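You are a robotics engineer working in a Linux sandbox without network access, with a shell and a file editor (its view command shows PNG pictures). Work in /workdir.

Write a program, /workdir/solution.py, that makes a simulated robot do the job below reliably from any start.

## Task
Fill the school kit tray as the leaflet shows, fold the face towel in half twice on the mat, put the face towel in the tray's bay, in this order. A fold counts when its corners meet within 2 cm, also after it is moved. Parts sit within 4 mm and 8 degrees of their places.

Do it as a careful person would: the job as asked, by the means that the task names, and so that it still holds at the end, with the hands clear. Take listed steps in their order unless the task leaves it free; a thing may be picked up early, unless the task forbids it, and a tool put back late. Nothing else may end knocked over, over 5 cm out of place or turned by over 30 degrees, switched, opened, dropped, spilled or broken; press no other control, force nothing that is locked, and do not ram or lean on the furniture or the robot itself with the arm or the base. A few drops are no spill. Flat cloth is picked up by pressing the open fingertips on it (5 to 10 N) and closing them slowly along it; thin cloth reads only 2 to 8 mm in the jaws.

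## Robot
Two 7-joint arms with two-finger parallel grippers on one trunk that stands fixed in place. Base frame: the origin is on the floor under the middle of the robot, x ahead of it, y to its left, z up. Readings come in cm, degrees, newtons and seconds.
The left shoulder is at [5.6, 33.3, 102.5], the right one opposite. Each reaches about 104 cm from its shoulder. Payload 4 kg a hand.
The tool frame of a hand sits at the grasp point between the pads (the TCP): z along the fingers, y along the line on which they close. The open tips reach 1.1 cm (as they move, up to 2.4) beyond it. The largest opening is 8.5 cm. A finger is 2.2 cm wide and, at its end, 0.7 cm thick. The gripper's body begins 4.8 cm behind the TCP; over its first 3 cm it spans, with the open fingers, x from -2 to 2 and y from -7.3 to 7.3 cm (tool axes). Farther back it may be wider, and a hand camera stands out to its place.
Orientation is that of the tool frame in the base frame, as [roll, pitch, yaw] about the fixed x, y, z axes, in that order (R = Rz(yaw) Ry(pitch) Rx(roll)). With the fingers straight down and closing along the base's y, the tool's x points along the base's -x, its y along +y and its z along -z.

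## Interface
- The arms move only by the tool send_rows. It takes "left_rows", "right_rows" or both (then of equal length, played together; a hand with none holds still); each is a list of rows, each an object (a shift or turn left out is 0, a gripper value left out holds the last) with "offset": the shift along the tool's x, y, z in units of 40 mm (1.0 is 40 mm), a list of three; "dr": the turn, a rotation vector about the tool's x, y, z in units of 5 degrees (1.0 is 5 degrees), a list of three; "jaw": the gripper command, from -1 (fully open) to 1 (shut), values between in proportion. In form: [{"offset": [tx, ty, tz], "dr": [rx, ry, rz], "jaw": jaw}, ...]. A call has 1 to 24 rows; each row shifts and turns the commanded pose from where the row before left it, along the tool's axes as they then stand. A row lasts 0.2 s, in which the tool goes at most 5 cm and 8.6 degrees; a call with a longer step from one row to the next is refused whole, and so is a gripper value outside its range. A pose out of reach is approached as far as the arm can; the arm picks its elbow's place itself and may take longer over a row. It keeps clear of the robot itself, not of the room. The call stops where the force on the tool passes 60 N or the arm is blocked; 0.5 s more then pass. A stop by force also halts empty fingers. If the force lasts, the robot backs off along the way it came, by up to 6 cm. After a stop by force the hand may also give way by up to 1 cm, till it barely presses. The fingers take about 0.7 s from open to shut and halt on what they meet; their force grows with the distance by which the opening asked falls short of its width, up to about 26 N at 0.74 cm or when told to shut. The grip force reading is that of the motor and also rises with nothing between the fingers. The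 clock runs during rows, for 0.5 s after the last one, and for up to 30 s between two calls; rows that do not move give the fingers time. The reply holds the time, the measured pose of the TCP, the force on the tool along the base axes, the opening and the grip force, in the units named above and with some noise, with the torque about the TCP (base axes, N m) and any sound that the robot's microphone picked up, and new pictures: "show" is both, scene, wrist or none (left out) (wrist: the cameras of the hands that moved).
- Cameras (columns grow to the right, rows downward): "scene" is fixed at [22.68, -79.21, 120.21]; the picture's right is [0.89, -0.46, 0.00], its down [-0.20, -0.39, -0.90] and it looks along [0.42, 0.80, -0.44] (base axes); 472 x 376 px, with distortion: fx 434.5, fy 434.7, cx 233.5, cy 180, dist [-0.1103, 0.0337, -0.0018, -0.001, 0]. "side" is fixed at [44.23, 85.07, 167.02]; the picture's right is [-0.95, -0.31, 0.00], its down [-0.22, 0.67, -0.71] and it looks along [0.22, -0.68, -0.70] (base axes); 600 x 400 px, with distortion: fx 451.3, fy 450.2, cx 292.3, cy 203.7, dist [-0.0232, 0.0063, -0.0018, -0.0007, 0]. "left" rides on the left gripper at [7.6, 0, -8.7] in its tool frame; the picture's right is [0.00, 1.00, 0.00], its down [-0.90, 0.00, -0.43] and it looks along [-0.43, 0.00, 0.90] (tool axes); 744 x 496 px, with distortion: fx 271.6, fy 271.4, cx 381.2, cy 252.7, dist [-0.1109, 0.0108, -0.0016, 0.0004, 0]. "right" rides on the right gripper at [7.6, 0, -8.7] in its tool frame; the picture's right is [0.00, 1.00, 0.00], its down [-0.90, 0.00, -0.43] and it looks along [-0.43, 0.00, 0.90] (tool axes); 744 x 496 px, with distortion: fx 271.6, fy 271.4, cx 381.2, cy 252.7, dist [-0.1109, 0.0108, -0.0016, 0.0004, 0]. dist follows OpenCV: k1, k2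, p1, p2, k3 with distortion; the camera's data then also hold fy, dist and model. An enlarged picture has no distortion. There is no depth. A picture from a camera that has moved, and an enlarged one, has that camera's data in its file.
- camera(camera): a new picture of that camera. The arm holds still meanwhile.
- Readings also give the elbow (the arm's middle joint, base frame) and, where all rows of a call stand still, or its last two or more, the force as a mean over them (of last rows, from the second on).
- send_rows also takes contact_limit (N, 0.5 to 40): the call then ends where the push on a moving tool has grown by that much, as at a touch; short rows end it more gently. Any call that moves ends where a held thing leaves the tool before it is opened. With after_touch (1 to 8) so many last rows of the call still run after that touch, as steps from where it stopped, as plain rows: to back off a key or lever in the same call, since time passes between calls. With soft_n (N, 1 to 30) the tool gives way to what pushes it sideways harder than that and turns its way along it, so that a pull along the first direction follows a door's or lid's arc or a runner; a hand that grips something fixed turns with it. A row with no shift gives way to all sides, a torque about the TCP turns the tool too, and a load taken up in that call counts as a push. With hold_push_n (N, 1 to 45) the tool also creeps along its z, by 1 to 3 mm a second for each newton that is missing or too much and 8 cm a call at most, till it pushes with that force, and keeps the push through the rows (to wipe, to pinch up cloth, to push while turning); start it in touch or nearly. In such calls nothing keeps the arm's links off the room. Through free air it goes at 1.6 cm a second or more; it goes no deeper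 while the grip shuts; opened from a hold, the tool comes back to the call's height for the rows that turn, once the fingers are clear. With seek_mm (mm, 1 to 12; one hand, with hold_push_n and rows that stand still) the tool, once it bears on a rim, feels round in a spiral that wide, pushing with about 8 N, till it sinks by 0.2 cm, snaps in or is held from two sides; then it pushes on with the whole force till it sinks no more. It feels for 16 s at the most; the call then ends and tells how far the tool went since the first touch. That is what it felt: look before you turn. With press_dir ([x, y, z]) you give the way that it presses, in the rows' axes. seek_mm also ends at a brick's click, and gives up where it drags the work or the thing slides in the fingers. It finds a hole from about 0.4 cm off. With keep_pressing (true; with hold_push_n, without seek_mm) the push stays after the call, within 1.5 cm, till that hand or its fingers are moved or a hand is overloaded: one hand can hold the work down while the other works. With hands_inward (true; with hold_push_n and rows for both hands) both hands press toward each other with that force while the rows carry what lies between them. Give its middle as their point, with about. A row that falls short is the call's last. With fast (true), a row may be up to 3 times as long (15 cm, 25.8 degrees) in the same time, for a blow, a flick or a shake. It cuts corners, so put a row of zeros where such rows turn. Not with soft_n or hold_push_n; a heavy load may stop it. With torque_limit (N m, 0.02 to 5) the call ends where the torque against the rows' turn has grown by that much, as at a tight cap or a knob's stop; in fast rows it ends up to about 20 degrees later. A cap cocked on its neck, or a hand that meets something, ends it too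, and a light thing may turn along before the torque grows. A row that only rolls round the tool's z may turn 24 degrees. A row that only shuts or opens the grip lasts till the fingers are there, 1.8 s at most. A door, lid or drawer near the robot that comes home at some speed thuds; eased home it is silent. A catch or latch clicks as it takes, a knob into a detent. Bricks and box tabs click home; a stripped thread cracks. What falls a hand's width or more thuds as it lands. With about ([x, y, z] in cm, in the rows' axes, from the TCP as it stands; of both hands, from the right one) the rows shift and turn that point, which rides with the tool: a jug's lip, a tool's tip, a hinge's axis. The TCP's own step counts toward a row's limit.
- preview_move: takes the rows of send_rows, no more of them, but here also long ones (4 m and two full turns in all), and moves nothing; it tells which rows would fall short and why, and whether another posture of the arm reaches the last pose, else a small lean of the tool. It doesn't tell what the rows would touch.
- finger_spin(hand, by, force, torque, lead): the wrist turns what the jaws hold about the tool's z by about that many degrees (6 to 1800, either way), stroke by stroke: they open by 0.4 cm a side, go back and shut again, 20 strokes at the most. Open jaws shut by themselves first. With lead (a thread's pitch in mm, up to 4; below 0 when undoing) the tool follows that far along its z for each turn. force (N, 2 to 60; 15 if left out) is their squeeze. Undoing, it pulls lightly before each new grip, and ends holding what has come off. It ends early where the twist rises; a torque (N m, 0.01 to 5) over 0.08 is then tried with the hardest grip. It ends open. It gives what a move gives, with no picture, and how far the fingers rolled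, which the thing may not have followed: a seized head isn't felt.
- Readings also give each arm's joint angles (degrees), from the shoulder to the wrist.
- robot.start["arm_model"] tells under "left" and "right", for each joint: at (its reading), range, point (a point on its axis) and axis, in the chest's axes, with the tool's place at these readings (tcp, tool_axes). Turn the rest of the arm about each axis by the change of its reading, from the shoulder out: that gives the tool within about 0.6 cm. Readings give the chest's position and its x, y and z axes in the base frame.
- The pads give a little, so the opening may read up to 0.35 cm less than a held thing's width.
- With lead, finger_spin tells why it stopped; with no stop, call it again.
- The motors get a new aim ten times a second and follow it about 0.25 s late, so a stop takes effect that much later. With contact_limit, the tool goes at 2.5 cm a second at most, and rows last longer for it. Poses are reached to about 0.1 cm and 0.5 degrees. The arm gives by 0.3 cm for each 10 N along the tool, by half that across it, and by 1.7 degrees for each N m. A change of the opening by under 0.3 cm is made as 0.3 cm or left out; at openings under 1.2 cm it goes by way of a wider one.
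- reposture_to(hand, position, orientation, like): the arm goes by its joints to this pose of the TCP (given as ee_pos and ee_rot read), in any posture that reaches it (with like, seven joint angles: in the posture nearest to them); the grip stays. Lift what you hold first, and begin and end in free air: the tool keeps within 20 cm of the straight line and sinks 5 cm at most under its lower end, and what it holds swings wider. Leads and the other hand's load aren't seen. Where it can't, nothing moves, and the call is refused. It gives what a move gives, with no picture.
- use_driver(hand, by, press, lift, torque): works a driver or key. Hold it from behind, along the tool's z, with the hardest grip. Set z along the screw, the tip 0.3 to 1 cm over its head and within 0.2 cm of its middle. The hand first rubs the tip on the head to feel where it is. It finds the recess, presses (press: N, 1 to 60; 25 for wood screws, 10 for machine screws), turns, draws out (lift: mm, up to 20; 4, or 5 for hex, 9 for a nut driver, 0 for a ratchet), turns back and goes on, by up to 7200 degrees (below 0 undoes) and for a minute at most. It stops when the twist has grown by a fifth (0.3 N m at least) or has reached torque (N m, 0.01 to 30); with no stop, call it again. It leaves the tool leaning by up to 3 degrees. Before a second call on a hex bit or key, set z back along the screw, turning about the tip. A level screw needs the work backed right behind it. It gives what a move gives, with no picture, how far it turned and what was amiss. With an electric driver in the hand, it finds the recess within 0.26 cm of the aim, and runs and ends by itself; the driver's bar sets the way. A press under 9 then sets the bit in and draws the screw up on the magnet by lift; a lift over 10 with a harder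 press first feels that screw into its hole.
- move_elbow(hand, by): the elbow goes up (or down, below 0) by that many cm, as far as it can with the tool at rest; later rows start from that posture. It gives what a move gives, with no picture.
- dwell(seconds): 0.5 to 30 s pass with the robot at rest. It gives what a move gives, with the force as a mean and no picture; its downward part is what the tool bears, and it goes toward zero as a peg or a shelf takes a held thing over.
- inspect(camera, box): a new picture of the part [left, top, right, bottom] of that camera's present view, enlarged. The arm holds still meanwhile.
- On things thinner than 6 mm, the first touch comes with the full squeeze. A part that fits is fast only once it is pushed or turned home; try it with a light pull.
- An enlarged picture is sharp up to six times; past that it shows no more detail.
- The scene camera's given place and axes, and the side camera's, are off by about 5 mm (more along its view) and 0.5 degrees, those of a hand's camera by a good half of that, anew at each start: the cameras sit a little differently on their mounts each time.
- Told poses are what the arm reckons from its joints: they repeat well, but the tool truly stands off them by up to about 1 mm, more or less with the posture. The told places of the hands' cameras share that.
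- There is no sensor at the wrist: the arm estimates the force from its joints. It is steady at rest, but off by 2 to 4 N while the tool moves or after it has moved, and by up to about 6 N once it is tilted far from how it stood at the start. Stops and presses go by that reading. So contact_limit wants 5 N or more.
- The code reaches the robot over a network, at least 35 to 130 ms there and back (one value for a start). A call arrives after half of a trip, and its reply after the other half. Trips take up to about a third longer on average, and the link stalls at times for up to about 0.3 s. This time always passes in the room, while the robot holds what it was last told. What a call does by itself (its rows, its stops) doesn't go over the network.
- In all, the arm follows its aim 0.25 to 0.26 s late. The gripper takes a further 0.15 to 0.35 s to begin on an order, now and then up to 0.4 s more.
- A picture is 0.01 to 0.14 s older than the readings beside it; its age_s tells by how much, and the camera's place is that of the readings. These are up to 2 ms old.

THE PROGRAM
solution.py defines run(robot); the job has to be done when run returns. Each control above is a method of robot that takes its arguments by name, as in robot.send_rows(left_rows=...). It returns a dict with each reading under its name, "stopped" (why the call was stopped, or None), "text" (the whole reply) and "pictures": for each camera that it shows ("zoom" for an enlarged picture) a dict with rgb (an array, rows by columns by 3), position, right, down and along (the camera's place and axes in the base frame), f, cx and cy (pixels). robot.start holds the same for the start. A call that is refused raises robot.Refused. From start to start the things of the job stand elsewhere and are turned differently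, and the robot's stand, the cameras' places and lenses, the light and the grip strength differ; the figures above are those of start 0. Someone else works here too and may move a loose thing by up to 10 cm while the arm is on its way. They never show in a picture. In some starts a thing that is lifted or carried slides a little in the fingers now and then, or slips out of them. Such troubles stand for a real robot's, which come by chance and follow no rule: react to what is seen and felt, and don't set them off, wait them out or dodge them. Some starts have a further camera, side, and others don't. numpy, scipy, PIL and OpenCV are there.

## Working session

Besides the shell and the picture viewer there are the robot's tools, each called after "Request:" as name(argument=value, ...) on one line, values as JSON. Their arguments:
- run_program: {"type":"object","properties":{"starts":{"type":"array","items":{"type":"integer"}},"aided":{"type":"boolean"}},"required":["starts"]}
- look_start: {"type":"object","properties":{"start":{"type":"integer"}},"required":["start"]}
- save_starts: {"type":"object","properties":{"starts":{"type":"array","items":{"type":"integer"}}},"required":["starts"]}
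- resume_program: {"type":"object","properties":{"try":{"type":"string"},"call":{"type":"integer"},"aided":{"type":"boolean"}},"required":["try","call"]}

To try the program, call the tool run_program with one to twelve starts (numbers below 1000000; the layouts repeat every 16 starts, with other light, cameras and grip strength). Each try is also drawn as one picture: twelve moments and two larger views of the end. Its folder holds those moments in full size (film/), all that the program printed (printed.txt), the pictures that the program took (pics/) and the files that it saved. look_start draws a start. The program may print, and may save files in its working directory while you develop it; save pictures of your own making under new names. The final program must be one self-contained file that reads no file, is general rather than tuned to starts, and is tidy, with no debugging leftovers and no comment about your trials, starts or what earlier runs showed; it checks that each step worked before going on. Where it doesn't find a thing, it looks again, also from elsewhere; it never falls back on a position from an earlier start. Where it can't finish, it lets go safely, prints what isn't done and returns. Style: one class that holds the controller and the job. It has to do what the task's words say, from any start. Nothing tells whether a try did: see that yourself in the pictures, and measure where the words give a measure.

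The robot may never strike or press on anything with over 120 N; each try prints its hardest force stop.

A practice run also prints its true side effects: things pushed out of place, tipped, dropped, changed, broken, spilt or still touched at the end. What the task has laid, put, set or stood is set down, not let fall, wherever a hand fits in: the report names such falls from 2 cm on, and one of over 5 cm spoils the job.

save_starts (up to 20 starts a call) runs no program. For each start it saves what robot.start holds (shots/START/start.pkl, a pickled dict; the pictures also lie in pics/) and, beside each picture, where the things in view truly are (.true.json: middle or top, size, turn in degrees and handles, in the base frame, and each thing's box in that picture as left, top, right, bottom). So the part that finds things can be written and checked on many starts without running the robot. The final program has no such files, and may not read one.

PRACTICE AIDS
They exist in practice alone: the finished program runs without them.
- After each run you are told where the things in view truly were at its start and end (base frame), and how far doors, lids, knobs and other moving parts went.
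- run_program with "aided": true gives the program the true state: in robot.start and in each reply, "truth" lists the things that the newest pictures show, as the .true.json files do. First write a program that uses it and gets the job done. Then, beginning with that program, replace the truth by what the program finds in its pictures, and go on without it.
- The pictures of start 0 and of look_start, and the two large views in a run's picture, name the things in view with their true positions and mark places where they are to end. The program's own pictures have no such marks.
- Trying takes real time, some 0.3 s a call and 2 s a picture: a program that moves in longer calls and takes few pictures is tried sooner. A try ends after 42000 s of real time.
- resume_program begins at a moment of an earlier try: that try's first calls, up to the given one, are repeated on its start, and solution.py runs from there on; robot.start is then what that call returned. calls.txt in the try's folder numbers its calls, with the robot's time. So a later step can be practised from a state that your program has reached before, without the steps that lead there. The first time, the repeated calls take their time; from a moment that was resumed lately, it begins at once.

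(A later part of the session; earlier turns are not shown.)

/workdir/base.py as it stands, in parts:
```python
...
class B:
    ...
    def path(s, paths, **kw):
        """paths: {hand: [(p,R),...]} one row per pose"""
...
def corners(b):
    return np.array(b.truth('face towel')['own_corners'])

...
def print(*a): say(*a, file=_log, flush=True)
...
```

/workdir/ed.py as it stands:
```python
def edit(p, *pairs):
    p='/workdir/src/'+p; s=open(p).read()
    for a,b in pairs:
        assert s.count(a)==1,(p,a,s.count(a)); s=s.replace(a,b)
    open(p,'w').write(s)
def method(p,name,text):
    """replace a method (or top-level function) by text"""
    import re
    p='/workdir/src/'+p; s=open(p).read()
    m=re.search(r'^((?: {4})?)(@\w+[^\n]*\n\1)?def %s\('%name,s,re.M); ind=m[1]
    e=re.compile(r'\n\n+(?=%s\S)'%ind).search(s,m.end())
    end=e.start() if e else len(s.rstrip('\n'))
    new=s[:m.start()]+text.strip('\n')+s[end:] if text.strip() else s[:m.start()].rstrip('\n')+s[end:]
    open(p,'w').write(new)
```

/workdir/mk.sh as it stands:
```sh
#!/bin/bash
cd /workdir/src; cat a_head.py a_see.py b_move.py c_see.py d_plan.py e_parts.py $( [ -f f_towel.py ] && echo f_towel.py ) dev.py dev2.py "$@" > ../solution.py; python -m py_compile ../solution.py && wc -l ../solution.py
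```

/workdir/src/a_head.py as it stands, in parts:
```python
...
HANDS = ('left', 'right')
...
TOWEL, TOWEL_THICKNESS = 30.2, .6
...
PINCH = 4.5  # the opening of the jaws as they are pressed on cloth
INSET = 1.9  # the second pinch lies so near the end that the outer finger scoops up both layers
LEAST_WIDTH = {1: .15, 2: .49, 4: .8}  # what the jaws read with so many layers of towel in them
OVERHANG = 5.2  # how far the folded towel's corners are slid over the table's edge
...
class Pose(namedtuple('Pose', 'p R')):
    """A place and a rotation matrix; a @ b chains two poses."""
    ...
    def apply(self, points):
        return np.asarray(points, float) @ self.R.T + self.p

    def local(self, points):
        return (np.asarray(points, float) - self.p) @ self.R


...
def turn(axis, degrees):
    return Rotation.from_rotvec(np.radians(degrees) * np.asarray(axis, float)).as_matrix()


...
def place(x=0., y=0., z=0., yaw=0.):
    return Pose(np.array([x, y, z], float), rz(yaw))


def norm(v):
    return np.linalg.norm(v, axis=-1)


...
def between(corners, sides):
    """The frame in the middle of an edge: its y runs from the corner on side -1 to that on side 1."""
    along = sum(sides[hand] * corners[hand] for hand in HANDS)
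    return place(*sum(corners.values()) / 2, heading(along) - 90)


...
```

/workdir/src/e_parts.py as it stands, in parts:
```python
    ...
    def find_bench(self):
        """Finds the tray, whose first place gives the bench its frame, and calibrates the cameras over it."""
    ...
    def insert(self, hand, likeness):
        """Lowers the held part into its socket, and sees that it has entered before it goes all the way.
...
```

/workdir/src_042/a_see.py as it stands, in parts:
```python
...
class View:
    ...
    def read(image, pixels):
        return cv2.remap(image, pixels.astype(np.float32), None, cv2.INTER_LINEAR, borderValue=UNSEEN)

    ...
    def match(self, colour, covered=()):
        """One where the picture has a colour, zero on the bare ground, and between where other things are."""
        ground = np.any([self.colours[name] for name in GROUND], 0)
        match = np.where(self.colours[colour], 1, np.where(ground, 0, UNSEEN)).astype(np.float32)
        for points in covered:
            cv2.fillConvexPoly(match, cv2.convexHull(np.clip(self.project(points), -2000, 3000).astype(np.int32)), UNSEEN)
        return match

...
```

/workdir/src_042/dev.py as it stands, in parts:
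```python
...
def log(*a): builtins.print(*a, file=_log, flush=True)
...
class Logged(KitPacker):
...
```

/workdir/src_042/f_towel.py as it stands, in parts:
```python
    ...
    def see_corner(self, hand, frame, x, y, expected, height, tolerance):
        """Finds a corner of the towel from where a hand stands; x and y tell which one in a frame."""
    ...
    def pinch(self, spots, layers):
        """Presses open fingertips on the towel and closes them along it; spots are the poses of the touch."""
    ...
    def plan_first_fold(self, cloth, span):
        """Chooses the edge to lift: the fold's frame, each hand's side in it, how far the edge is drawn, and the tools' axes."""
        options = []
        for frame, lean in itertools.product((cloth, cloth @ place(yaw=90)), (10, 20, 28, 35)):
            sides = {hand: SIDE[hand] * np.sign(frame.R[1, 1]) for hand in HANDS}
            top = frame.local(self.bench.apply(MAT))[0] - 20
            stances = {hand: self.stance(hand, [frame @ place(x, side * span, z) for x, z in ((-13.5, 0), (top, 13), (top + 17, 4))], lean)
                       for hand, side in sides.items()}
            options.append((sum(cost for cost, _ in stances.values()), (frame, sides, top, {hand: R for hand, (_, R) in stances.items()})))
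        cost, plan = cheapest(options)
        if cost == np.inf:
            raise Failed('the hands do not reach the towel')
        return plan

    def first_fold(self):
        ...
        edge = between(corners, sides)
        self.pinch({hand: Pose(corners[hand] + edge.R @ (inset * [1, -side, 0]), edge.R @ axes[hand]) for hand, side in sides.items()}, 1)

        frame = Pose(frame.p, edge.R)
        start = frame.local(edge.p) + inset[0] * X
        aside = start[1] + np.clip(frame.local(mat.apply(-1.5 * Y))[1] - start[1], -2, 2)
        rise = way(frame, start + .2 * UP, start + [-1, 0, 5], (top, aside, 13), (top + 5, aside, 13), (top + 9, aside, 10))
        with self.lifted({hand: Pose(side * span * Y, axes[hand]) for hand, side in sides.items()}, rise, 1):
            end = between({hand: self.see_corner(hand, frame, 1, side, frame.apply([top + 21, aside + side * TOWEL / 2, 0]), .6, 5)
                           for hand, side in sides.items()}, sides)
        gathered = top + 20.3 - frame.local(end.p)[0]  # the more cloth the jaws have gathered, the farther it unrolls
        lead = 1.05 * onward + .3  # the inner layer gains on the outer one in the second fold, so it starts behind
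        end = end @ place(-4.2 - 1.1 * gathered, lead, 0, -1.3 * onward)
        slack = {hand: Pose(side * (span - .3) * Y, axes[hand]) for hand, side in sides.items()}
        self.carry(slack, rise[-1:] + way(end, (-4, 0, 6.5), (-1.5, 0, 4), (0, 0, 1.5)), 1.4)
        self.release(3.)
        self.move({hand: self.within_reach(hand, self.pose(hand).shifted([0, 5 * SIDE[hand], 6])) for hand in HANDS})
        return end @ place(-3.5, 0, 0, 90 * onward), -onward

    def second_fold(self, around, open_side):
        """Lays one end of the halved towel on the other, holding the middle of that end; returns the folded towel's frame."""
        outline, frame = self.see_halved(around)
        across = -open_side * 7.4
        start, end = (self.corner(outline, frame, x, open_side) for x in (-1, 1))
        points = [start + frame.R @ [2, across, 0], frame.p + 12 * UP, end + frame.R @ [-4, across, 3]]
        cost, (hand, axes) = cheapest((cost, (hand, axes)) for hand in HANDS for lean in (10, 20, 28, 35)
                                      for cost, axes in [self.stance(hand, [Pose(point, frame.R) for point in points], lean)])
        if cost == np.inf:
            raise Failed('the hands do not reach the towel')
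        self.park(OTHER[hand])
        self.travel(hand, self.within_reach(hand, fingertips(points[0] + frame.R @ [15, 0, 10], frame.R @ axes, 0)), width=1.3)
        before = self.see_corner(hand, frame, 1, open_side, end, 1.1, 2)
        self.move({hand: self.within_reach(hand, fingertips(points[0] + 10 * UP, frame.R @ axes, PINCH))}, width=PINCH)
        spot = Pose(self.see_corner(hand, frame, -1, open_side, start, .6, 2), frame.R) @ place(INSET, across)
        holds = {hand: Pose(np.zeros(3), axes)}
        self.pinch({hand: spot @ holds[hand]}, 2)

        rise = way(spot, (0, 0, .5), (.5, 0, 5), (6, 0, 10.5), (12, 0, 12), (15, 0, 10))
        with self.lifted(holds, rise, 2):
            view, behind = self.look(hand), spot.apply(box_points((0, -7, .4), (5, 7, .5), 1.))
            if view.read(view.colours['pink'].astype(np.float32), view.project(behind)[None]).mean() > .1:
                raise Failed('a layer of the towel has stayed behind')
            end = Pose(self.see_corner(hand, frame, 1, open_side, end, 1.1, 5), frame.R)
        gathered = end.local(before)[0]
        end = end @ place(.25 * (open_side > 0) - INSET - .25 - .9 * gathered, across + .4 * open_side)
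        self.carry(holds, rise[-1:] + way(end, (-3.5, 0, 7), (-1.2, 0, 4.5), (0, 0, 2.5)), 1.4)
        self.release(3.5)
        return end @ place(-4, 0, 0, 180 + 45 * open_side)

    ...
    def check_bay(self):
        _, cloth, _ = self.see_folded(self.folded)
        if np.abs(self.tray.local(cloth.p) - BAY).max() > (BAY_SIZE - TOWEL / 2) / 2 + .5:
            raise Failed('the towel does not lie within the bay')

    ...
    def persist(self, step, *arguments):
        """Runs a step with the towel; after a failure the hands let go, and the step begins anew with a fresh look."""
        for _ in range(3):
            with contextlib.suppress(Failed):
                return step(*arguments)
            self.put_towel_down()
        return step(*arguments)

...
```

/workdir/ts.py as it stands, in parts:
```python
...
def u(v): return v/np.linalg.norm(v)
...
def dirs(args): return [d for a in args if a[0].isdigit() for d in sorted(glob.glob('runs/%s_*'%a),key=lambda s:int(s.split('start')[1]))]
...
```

```bash
cd /workdir; cat > ts7.py <<'EOF'
from ts import *
import pickle
# stow: corners c0,c1,c2 relative to c3 through the stages; axes: towel's x,y carried along with the tool
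num=lambda s:np.array(s.split(),float)
for d in dirs(sys.argv[1:]):
    try: L=open(d+'/log.txt').read().split('\n')
    except FileNotFoundError: continue
    T=[(m[1],np.array(ast.literal_eval(m[2])),i) for i,l in enumerate(L) for m in [re.match(r'TOWEL (\S+) (\[\[.*\]\])',l)] if m]
    last=lambda tag:[t for t in T if t[0]==tag]
    if not last('laid'): continue
    C0=last('seen0.5')[-1][1]; C1=last('seen1.0')[-1][1]; C2=last('seen1.8')[0][1]
    edges=[(i,(i+1)%4) for i in range(4) if np.linalg.norm(C1[i]-C1[(i+1)%4])>20]
    mv=max(edges,key=lambda e:C1[list(e),2].sum()); rest=[k for k in range(4) if k not in mv]; m2=np.linalg.norm(C2-C1,axis=1)
    t0,t1=sorted(mv,key=lambda k:m2[k]); b3,b2=sorted(rest,key=lambda k:m2[k])
    ex=u((C1[b3]-C1[b2])[:2]); ey=np.array([-ex[1],ex[0]]); ey*=np.sign(ey@(C0[b3]-C0[t0])[:2]); hand=np.sign(np.linalg.det(np.c_[ex,ey]))
    st=int(d.split('start')[1]); out='%s %3d L%-2d %s'%(d[5:8],st,st%16,[l[5:] for l in L if l.startswith('STOW')][-1])
    def frame(i):
        k=re.search(r'cloth \[\s*(\S+)\s+(\S+).* yaw (\S+)',L[i[2]-1]); mid=np.array([float(k[1]),float(k[2])])
        dg=np.median(i[1][:,:2],0)-mid; a=np.degrees(np.arctan2(dg[1],dg[0]))-45*hand; y=float(k[3]); a=np.radians(a+((y-a+45)%90-45))
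        return np.array([[np.cos(a),-np.sin(a)*hand],[np.sin(a),np.cos(a)*hand]])
    S=last('seen1.8'); rel=lambda C,F:'%s%s%s'%tuple((C[[t0,t1,b2],:2]-C[b3,:2])@F)
    print(out); print('    first',rel(S[-3][1],frame(S[-3])) if len(S)>2 else '','slid',rel(S[-2][1],frame(S[-2])),'clamp',rel(last('clamped')[-1][1],frame(S[-2])),'laid',rel(last('laid')[-1][1],frame(S[-1])),'end',rel(S[-1][1],frame(S[-1])),[l for l in L if l.startswith('SLID')][-1][5:])
EOF
python ts7.py 038 040 042
```

```text
038 200 L8  right [-18.8  34.    0. ] [-0.34  0.   -0.94] -45.0
    first [ 0.5  0.3][ 1.5  0.1][ 0.5  1.0] slid [ 0.5  0.2][ 1.6  0.0][ 0.6  0.8] clamp [ 0.6  0.3][ 1.6  0.3][ 0.8  1.0] laid [ 0.4  0.1][ 1.2 -0.6][ 0.2  0.2] end [ 0.5  0.3][ 1.4 -0.6][ 0.3  0.3] [-0.   -0.05  0.  ]
038 201 L9  left [-19.  24.   0.] [-0.17  0.   -0.98] -45.00000000000001
    first [-0.0 -0.1][ 0.4 -2.2][-0.3 -1.7] slid [ 0.2  0.2][ 0.4 -1.8][-0.5 -1.0] clamp [ 0.0 -0.2][ 0.3 -1.8][-0.5 -1.0] laid [-0.4 -0.2][-0.0 -1.8][-0.8 -0.7] end [-0.0 -0.8][-0.6 -2.6][-1.6 -1.3] [0.   1.14 0.  ]
038 202 L10 right [-19.1  34.    0. ] [-0.34  0.   -0.94] -45.0
    first [ 1.0  0.2][ 0.3  0.7][ 0.2  0.7] slid [ 1.1  0.1][ 0.7  0.5][ 0.5  0.8] clamp [ 1.4  0.5][ 0.9  0.9][ 0.7  1.0] laid [ 1.1  0.1][ 0.5  0.3][ 0.1  0.2] end [ 1.3  0.0][ 0.6  0.1][ 0.2  0.2] [-0.   0.5  0. ]
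038 203 L11 right [-18.95  34.     0.  ] [-0.34  0.   -0.94] -45.00000000000001
    first [ 0.9  0.2][ 0.6  0.4][-0.7 -1.0] slid [ 1.1  0.2][ 0.8  0.3][-0.5 -0.8] clamp [ 1.1  0.3][ 0.9  0.6][-0.2 -0.5] laid [ 0.8 -0.1][ 0.3 -0.2][-0.3 -0.8] end [ 1.0 -0.3][ 0.6 -0.7][-1.1 -1.8] [0.   0.33 0.  ]
038 204 L12 right [-18.95  34.     0.  ] [-0.34  0.   -0.94] -45.0
    first [ 0.4  0.3][ 1.6 -0.0][ 0.2  1.2] slid [ 0.5  0.3][ 1.8 -0.0][ 0.3  1.0] clamp [ 0.7  0.3][ 1.8  0.1][ 0.5  0.9] laid [ 0.4  0.0][ 1.5 -0.6][-0.0  0.2] end [ 0.5 -0.6][ 1.7 -1.6][ 0.1 -0.7] [-0.    0.33  0.  ]
038 205 L13 right [-19.05  29.     0.  ] [-0.34  0.   -0.94] -45.00000000000001
    first [ 0.4  0.3][ 0.4  0.2][-0.4  0.6] slid [ 0.5  0.2][ 0.4  0.2][-0.2  0.6] clamp [ 0.6  0.3][ 0.4  0.3][-0.2  0.8] laid [ 0.3 -0.1][ 0.1 -0.2][-0.6  0.1] end [ 0.4  0.0][ 0.2 -0.6][-0.8 -0.1] [-0.    0.19  0.  ]
038 206 L14 right [-18.95  29.     0.  ] [-0.34  0.   -0.94] -45.0
    first [ 0.9  0.1][ 0.5  0.6][ 0.3  0.4] slid [ 1.1  0.1][ 0.9  0.5][ 0.7  0.4] clamp [ 1.3  0.3][ 1.2  0.9][ 0.9  0.6] laid [ 1.0 -0.1][ 0.4  0.3][ 0.2 -0.2] end [ 1.1  0.0][ 0.7  0.0][ 0.3 -0.2] [-0.    0.97  0.  ]
038 207 L15 right [-18.95  34.     0.  ] [-0.34  0.   -0.94] -45.00000000000001
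    first [ 0.8  0.3][ 1.4  0.7][-0.0  1.3] slid [ 0.9  0.1][ 1.5  0.5][ 0.1  1.0] clamp [ 1.0  0.2][ 1.5  0.7][ 0.4  1.2] laid [ 0.7  0.1][ 0.9  0.0][-0.2  0.6] end [ 0.8 -1.3][ 1.4 -1.6][ 0.0 -1.1] [0.   0.68 0.  ]
038 208 L0  right [-18.9  34.    0. ] [-0.34  0.   -0.94] -45.00000000000001
    first [ 0.3  0.4][-0.1  0.6][-0.7  1.0] slid [ 0.5  0.4][ 0.1  0.5][-0.6  1.0] clamp [ 0.4  0.3][ 0.1  0.6][-0.6  1.1] laid [ 0.2 -0.1][-0.4  0.2][-0.9  0.5] end [ 0.3  0.1][-0.1 -0.1][-1.0  0.4] [-0.    0.13  0.  ]
038 209 L1  right [-19.15  34.     0.  ] [-0.34  0.   -0.94] -45.00000000000001
    first [ 0.3 -0.1][ 0.9  1.1][-3.3  2.4] slid [ 0.4 -0.1][ 1.0  1.1][-2.9  2.4] clamp [ 0.5  0.2][ 0.9  1.5][-2.0  2.8] laid [ 0.3 -0.3][ 0.4  0.6][-2.3  2.5] end [ 0.2 -0.8][ 0.6 -0.5][-3.0  1.1] [ 0.   -0.55  0.  ]
038 214 L6  left [-18.9  24.    0. ] [-0.17  0.   -0.98] -45.00000000000001
    first [ 0.1 -0.1][-0.0 -1.5][-0.3 -1.6] slid [ 0.4  0.3][ 0.2 -0.9][-0.2 -0.6] clamp [ 0.2  0.1][-0.0 -0.9][-0.4 -0.7] laid [-0.1 -0.1][-0.3 -1.0][-0.8 -0.7] end [ 0.4 -0.7][-0.3 -2.7][-1.1 -2.1] [0.   1.35 0.  ]
040 216 L8  right [-18.9  34.    0. ] [-0.34  0.   -0.94] -45.0
    first [ 0.8  0.2][ 1.2  0.5][ 0.4  0.5] slid [ 0.8  0.3][ 1.3  0.6][ 0.6  0.6] clamp [ 1.1  0.4][ 1.5  0.8][ 0.8  0.8] laid [ 0.7  0.0][ 0.9 -0.1][ 0.3 -0.1] end [ 0.9  0.1][ 1.2 -0.1][ 0.2  0.1] [-0.   -0.37  0.  ]
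040 218 L10 right [-18.9  34.    0. ] [-0.34  0.   -0.94] -45.00000000000001
    first [ 1.1 -0.1][-0.7  0.8][-0.3  0.8] slid [ 1.3 -0.4][-0.4  0.6][ 0.2  0.6] clamp [ 1.5 -0.4][-0.1  0.7][ 0.5  0.7] laid [ 1.3 -0.8][-0.6  0.3][ 0.0  0.0] end [ 1.1 -0.3][-0.7 -0.1][-0.5  0.0] [0.   0.07 0.  ]
040 220 L12 right [-19.  34.   0.] [-0.34  0.   -0.94] -45.00000000000001
    first [ 0.3  0.3][ 0.7  0.4][-0.5  0.6] slid [ 0.5  0.3][ 1.1  0.6][-0.1  0.9] clamp [ 1.1  1.0][ 1.8  1.6][ 0.7  1.8] laid [ 0.5  0.6][ 1.0  0.3][-0.1  0.8] end [ 0.8  1.0][ 1.0  0.6][-0.4  0.7] [-0.    0.21  0.  ]
040 222 L14 right [-18.9  29.    0. ] [-0.34  0.   -0.94] -45.00000000000001
    first [ 0.3 -0.1][ 0.5  0.3][-0.8  0.3] slid [ 0.6 -0.0][ 1.1  0.5][-0.0  0.6] clamp [ 1.1  0.5][ 1.4  1.2][ 0.4  1.1] laid [ 0.9 -0.0][ 0.8  0.2][-0.2  0.3] end [ 0.9  0.2][ 0.9  0.3][-0.5  0.3] [-0.    0.49  0.  ]
040 224 L0  right [-18.95  34.     0.  ] [-0.34  0.   -0.94] -45.00000000000001
    first [ 0.7  0.1][ 0.1  0.7][ 0.3  0.7] slid [ 0.9  0.1][ 0.3  0.7][ 0.6  0.9] clamp [ 1.1  0.4][ 0.7  1.1][ 0.7  1.2] laid [ 0.7  0.1][-0.1  0.7][-0.0  0.3] end [ 0.7 -0.1][ 0.3  0.1][ 0.1  0.1] [0.   0.66 0.  ]
040 225 L1  right [-18.95  34.     0.  ] [-0.34  0.   -0.94] -45.00000000000001
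    first [ 0.3  0.4][-0.1  0.9][-1.3  1.2] slid [ 0.5  0.3][ 0.2  0.7][-0.8  1.0] clamp [ 0.7  0.3][ 0.2  0.8][-0.6  1.2] laid [ 0.3  0.0][-0.3  0.3][-1.1  0.6] end [ 0.5  0.2][-0.0  0.3][-1.3  0.5] [-0.    0.79  0.  ]
040 227 L3  right [-19.  34.   0.] [-0.34  0.   -0.94] -45.00000000000001
    first [ 0.9  0.3][-0.4  0.6][-0.1  0.3] slid [ 1.0  0.2][ 0.1  0.7][ 0.6  0.7] clamp [ 1.8  0.8][ 0.8  1.3][ 0.9  1.1] laid [ 1.4  0.4][ 0.0  0.7][ 0.2  0.2] end [ 1.6  0.4][ 0.3  0.5][ 0.1  0.3] [-0.    0.84  0.  ]
040 228 L4  right [-18.9  29.    0. ] [-0.34  0.   -0.94] -45.00000000000001
    first [ 0.6  0.4][ 0.2  0.7][-0.9  0.5] slid [ 0.7  0.4][ 0.5  0.9][-0.4  0.7] clamp [ 0.9  0.4][ 0.5  1.0][-0.4  0.9] laid [ 0.5 -0.1][-0.1  0.5][-0.9  0.3] end [ 0.6  0.1][ 0.2  0.2][-0.9 -0.0] [-0.   0.4  0. ]
040 229 L5  right [-18.9  34.    0. ] [-0.17  0.   -0.98] -45.0
    first [ 0.9  0.6][ 1.1  1.3][ 0.3  1.3] slid [ 0.9  0.5][ 1.1  1.3][ 0.5  1.5] clamp [ 1.2  0.7][ 1.5  1.6][ 0.8  1.8] laid [ 0.7  0.4][ 0.7  0.5][-0.0  0.8] end [ 1.0  0.5][ 1.0  0.9][-0.0  1.1] [-0.    0.32  0.  ]
042 242 L2  left [-18.95  24.     0.  ] [-0.17  0.   -0.98] -45.00000000000001
    first [ 0.1  1.5][ 0.1  1.6][-0.3  1.5] slid [ 0.0  1.6][ 0.1  1.7][-0.4  2.0] clamp [ 0.5  2.1][ 1.0  2.8][ 0.3  3.0] laid [ 0.1  1.6][ 0.1  1.7][-0.8  2.1] end [ 0.2  1.8][ 0.0  2.2][-1.0  2.4] [0.   1.37 0.  ]
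042 243 L3  right [-19.  34.   0.] [-0.34  0.   -0.94] -45.00000000000001
    first [ 0.5  0.5][ 0.7  0.7][ 0.3  0.9] slid [ 0.7  0.3][ 1.0  0.4][ 0.6  0.8] clamp [ 1.2  0.8][ 1.6  1.0][ 1.0  1.4] laid [ 0.8  0.3][ 0.9  0.2][ 0.3  0.5] end [ 0.8  0.2][ 1.1 -0.0][ 0.3  0.3] [0.   0.69 0.  ]
042 246 L6  left [-19.  24.   0.] [-0.17  0.   -0.98] -45.00000000000001
    first [-0.2  0.5][ 0.4  0.4][-0.1  0.4] slid [-0.2  0.6][ 0.4  0.6][-0.0  1.1] clamp [ 0.4  1.4][ 1.2  1.6][ 0.5  1.9] laid [ 0.1  1.0][ 0.5  0.6][-0.3  1.1] end [ 0.4  1.4][ 0.7  1.6][-0.3  1.8] [0.   1.79 0.  ]
042 248 L8  right [-18.95  34.     0.  ] [-0.34  0.   -0.94] -45.00000000000001
    first [ 0.7  0.3][ 0.4  0.7][-3.1  0.8] slid [ 0.7  0.2][ 0.7  0.6][-0.3  0.5] clamp [ 1.5  1.0][ 1.2  1.5][ 0.5  1.2] laid [ 1.0  0.6][ 0.6  0.6][-0.2  0.3] end [ 1.1  0.4][ 0.8  0.3][-0.1  0.1] [0.   0.76 0.  ]
042 249 L9  left [-19.05  24.     0.  ] [-0.17  0.   -0.98] -45.00000000000001
    first [-0.0  0.6][ 0.8  0.2][-0.3  0.0] slid [ 0.0  0.8][ 0.8  0.3][ 0.0  0.7] clamp [ 0.4  1.3][ 1.2  1.1][ 0.3  1.1] laid [-0.0  1.0][ 0.6  0.3][-0.6  0.5] end [ 0.1  1.3][ 0.6  0.8][-0.6  1.1] [-0.    1.84  0.  ]
042 255 L15 right [-19.05  34.     0.  ] [-0.34  0.   -0.94] -45.00000000000001
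    first [ 0.6  0.2][ 0.8 -0.0][-0.2  0.5] slid [ 0.8  0.0][ 1.1 -0.1][ 0.0  0.4] clamp [ 1.0  0.2][ 1.4  0.2][ 0.5  0.7] laid [ 0.7  0.0][ 1.0 -0.5][ 0.0  0.0] end [ 1.1 -0.0][ 1.0 -0.5][-0.2 -0.0] [0.   0.69 0.  ]
042 258 L2  left [-18.95  24.     0.  ] [-0.17  0.   -0.98] -45.00000000000001
    first [ 0.2  0.1][ 0.9 -0.5][-0.0 -0.3] slid [ 0.2  0.2][ 0.9 -0.4][ 0.2  0.2] clamp [ 0.5  0.9][ 1.4  0.6][ 0.5  1.0] laid [ 0.1  0.7][ 0.7 -0.1][-0.3  0.4] end [ 0.1  0.6][ 0.6 -0.1][-0.5  0.5] [0.   1.57 0.  ]
042 265 L9  left [-18.9  24.    0. ] [-0.17  0.   -0.98] -45.00000000000001
    first [ 0.2 -0.4][ 0.7 -0.5][ 0.5 -0.3] slid [ 0.1 -0.2][ 0.7 -0.2][ 0.5  0.3] clamp [ 0.4  0.0][ 1.0  0.3][ 0.8  0.6] laid [ 0.3 -0.1][ 0.6 -0.3][ 0.0  0.0] end [ 0.6 -1.1][ 0.9 -1.3][ 0.2 -0.9] [-0.    1.74  0.  ]
```

```bash
cd /workdir; cat > /tmp/e.py <<'EOF'
import sys; sys.path.insert(0,'/workdir')
from ed import *
edit('f_towel.py',
("itertools.product((cloth, cloth @ place(yaw=90)), (10, 20, 28, 35)):","itertools.product((cloth, cloth @ place(yaw=90)), (20, 28, 35)):"),
("""            end = between({hand: self.see_corner(hand, frame, 1, side, frame.apply([top + 21, aside + side * TOWEL / 2, 0]), .6, 5)
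                           for hand, side in sides.items()}, sides)
        gathered = top + 20.3 - frame.local(end.p)[0]  # the more cloth the jaws have gathered, the farther it unrolls
        lead = 1.05 * onward + .3  # the inner layer gains on the outer one in the second fold, so it starts behind
        end = end @ place(-4.2 - 1.1 * gathered, lead, 0, -1.3 * onward)
""","""            corners = {hand: self.see_corner(hand, frame, 1, side, frame.apply([top + 21, aside + side * TOWEL / 2, 0]), .6, 5)
                       for hand, side in sides.items()}
        # What the jaws have gathered unrolls as they open; they gather more where the fingers point into the cloth.
        flaps = {hand: 3.7 - .3 * np.sign(side * axes[hand][1, 2]) for hand, side in sides.items()}
        lead = 1.05 * onward + .3  # the inner layer gains on the outer one in the second fold, so it starts behind
        end = between({hand: corners[hand] - flaps[hand] * frame.R[:, 0] for hand in HANDS}, sides) @ place(0, lead)
"""),
("""        self.pinch({hand: spot @ holds[hand]}, 2)
""","""        self.pinch({hand: spot @ Pose(np.zeros(3), turn(Y, -SCOOP) @ axes)}, 2)
"""))
edit('a_head.py',("""INSET = 1.9  # the second pinch lies so near the end that the outer finger scoops up both layers
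""","""INSET, SCOOP = 1.9, 5.  # the second pinch lies so near the end, and tilts so, that the outer finger scoops up both layers
"""))
EOF
python /tmp/e.py; cat > src/x12.py <<'EOF'
def run(robot):
    import traceback
    b = Logged(robot); log('P', P)
    try:
        b.find_bench(); around, side = b.persist(b.first_fold); b.folded = b.persist(b.second_fold, around, side); b.persist(b.stow); b.check_bay()
    except Exception as e:
        log(traceback.format_exc()); print('ERROR', repr(e))
EOF
./mk.sh x12.py
```

```text
1901 ../solution.py
```

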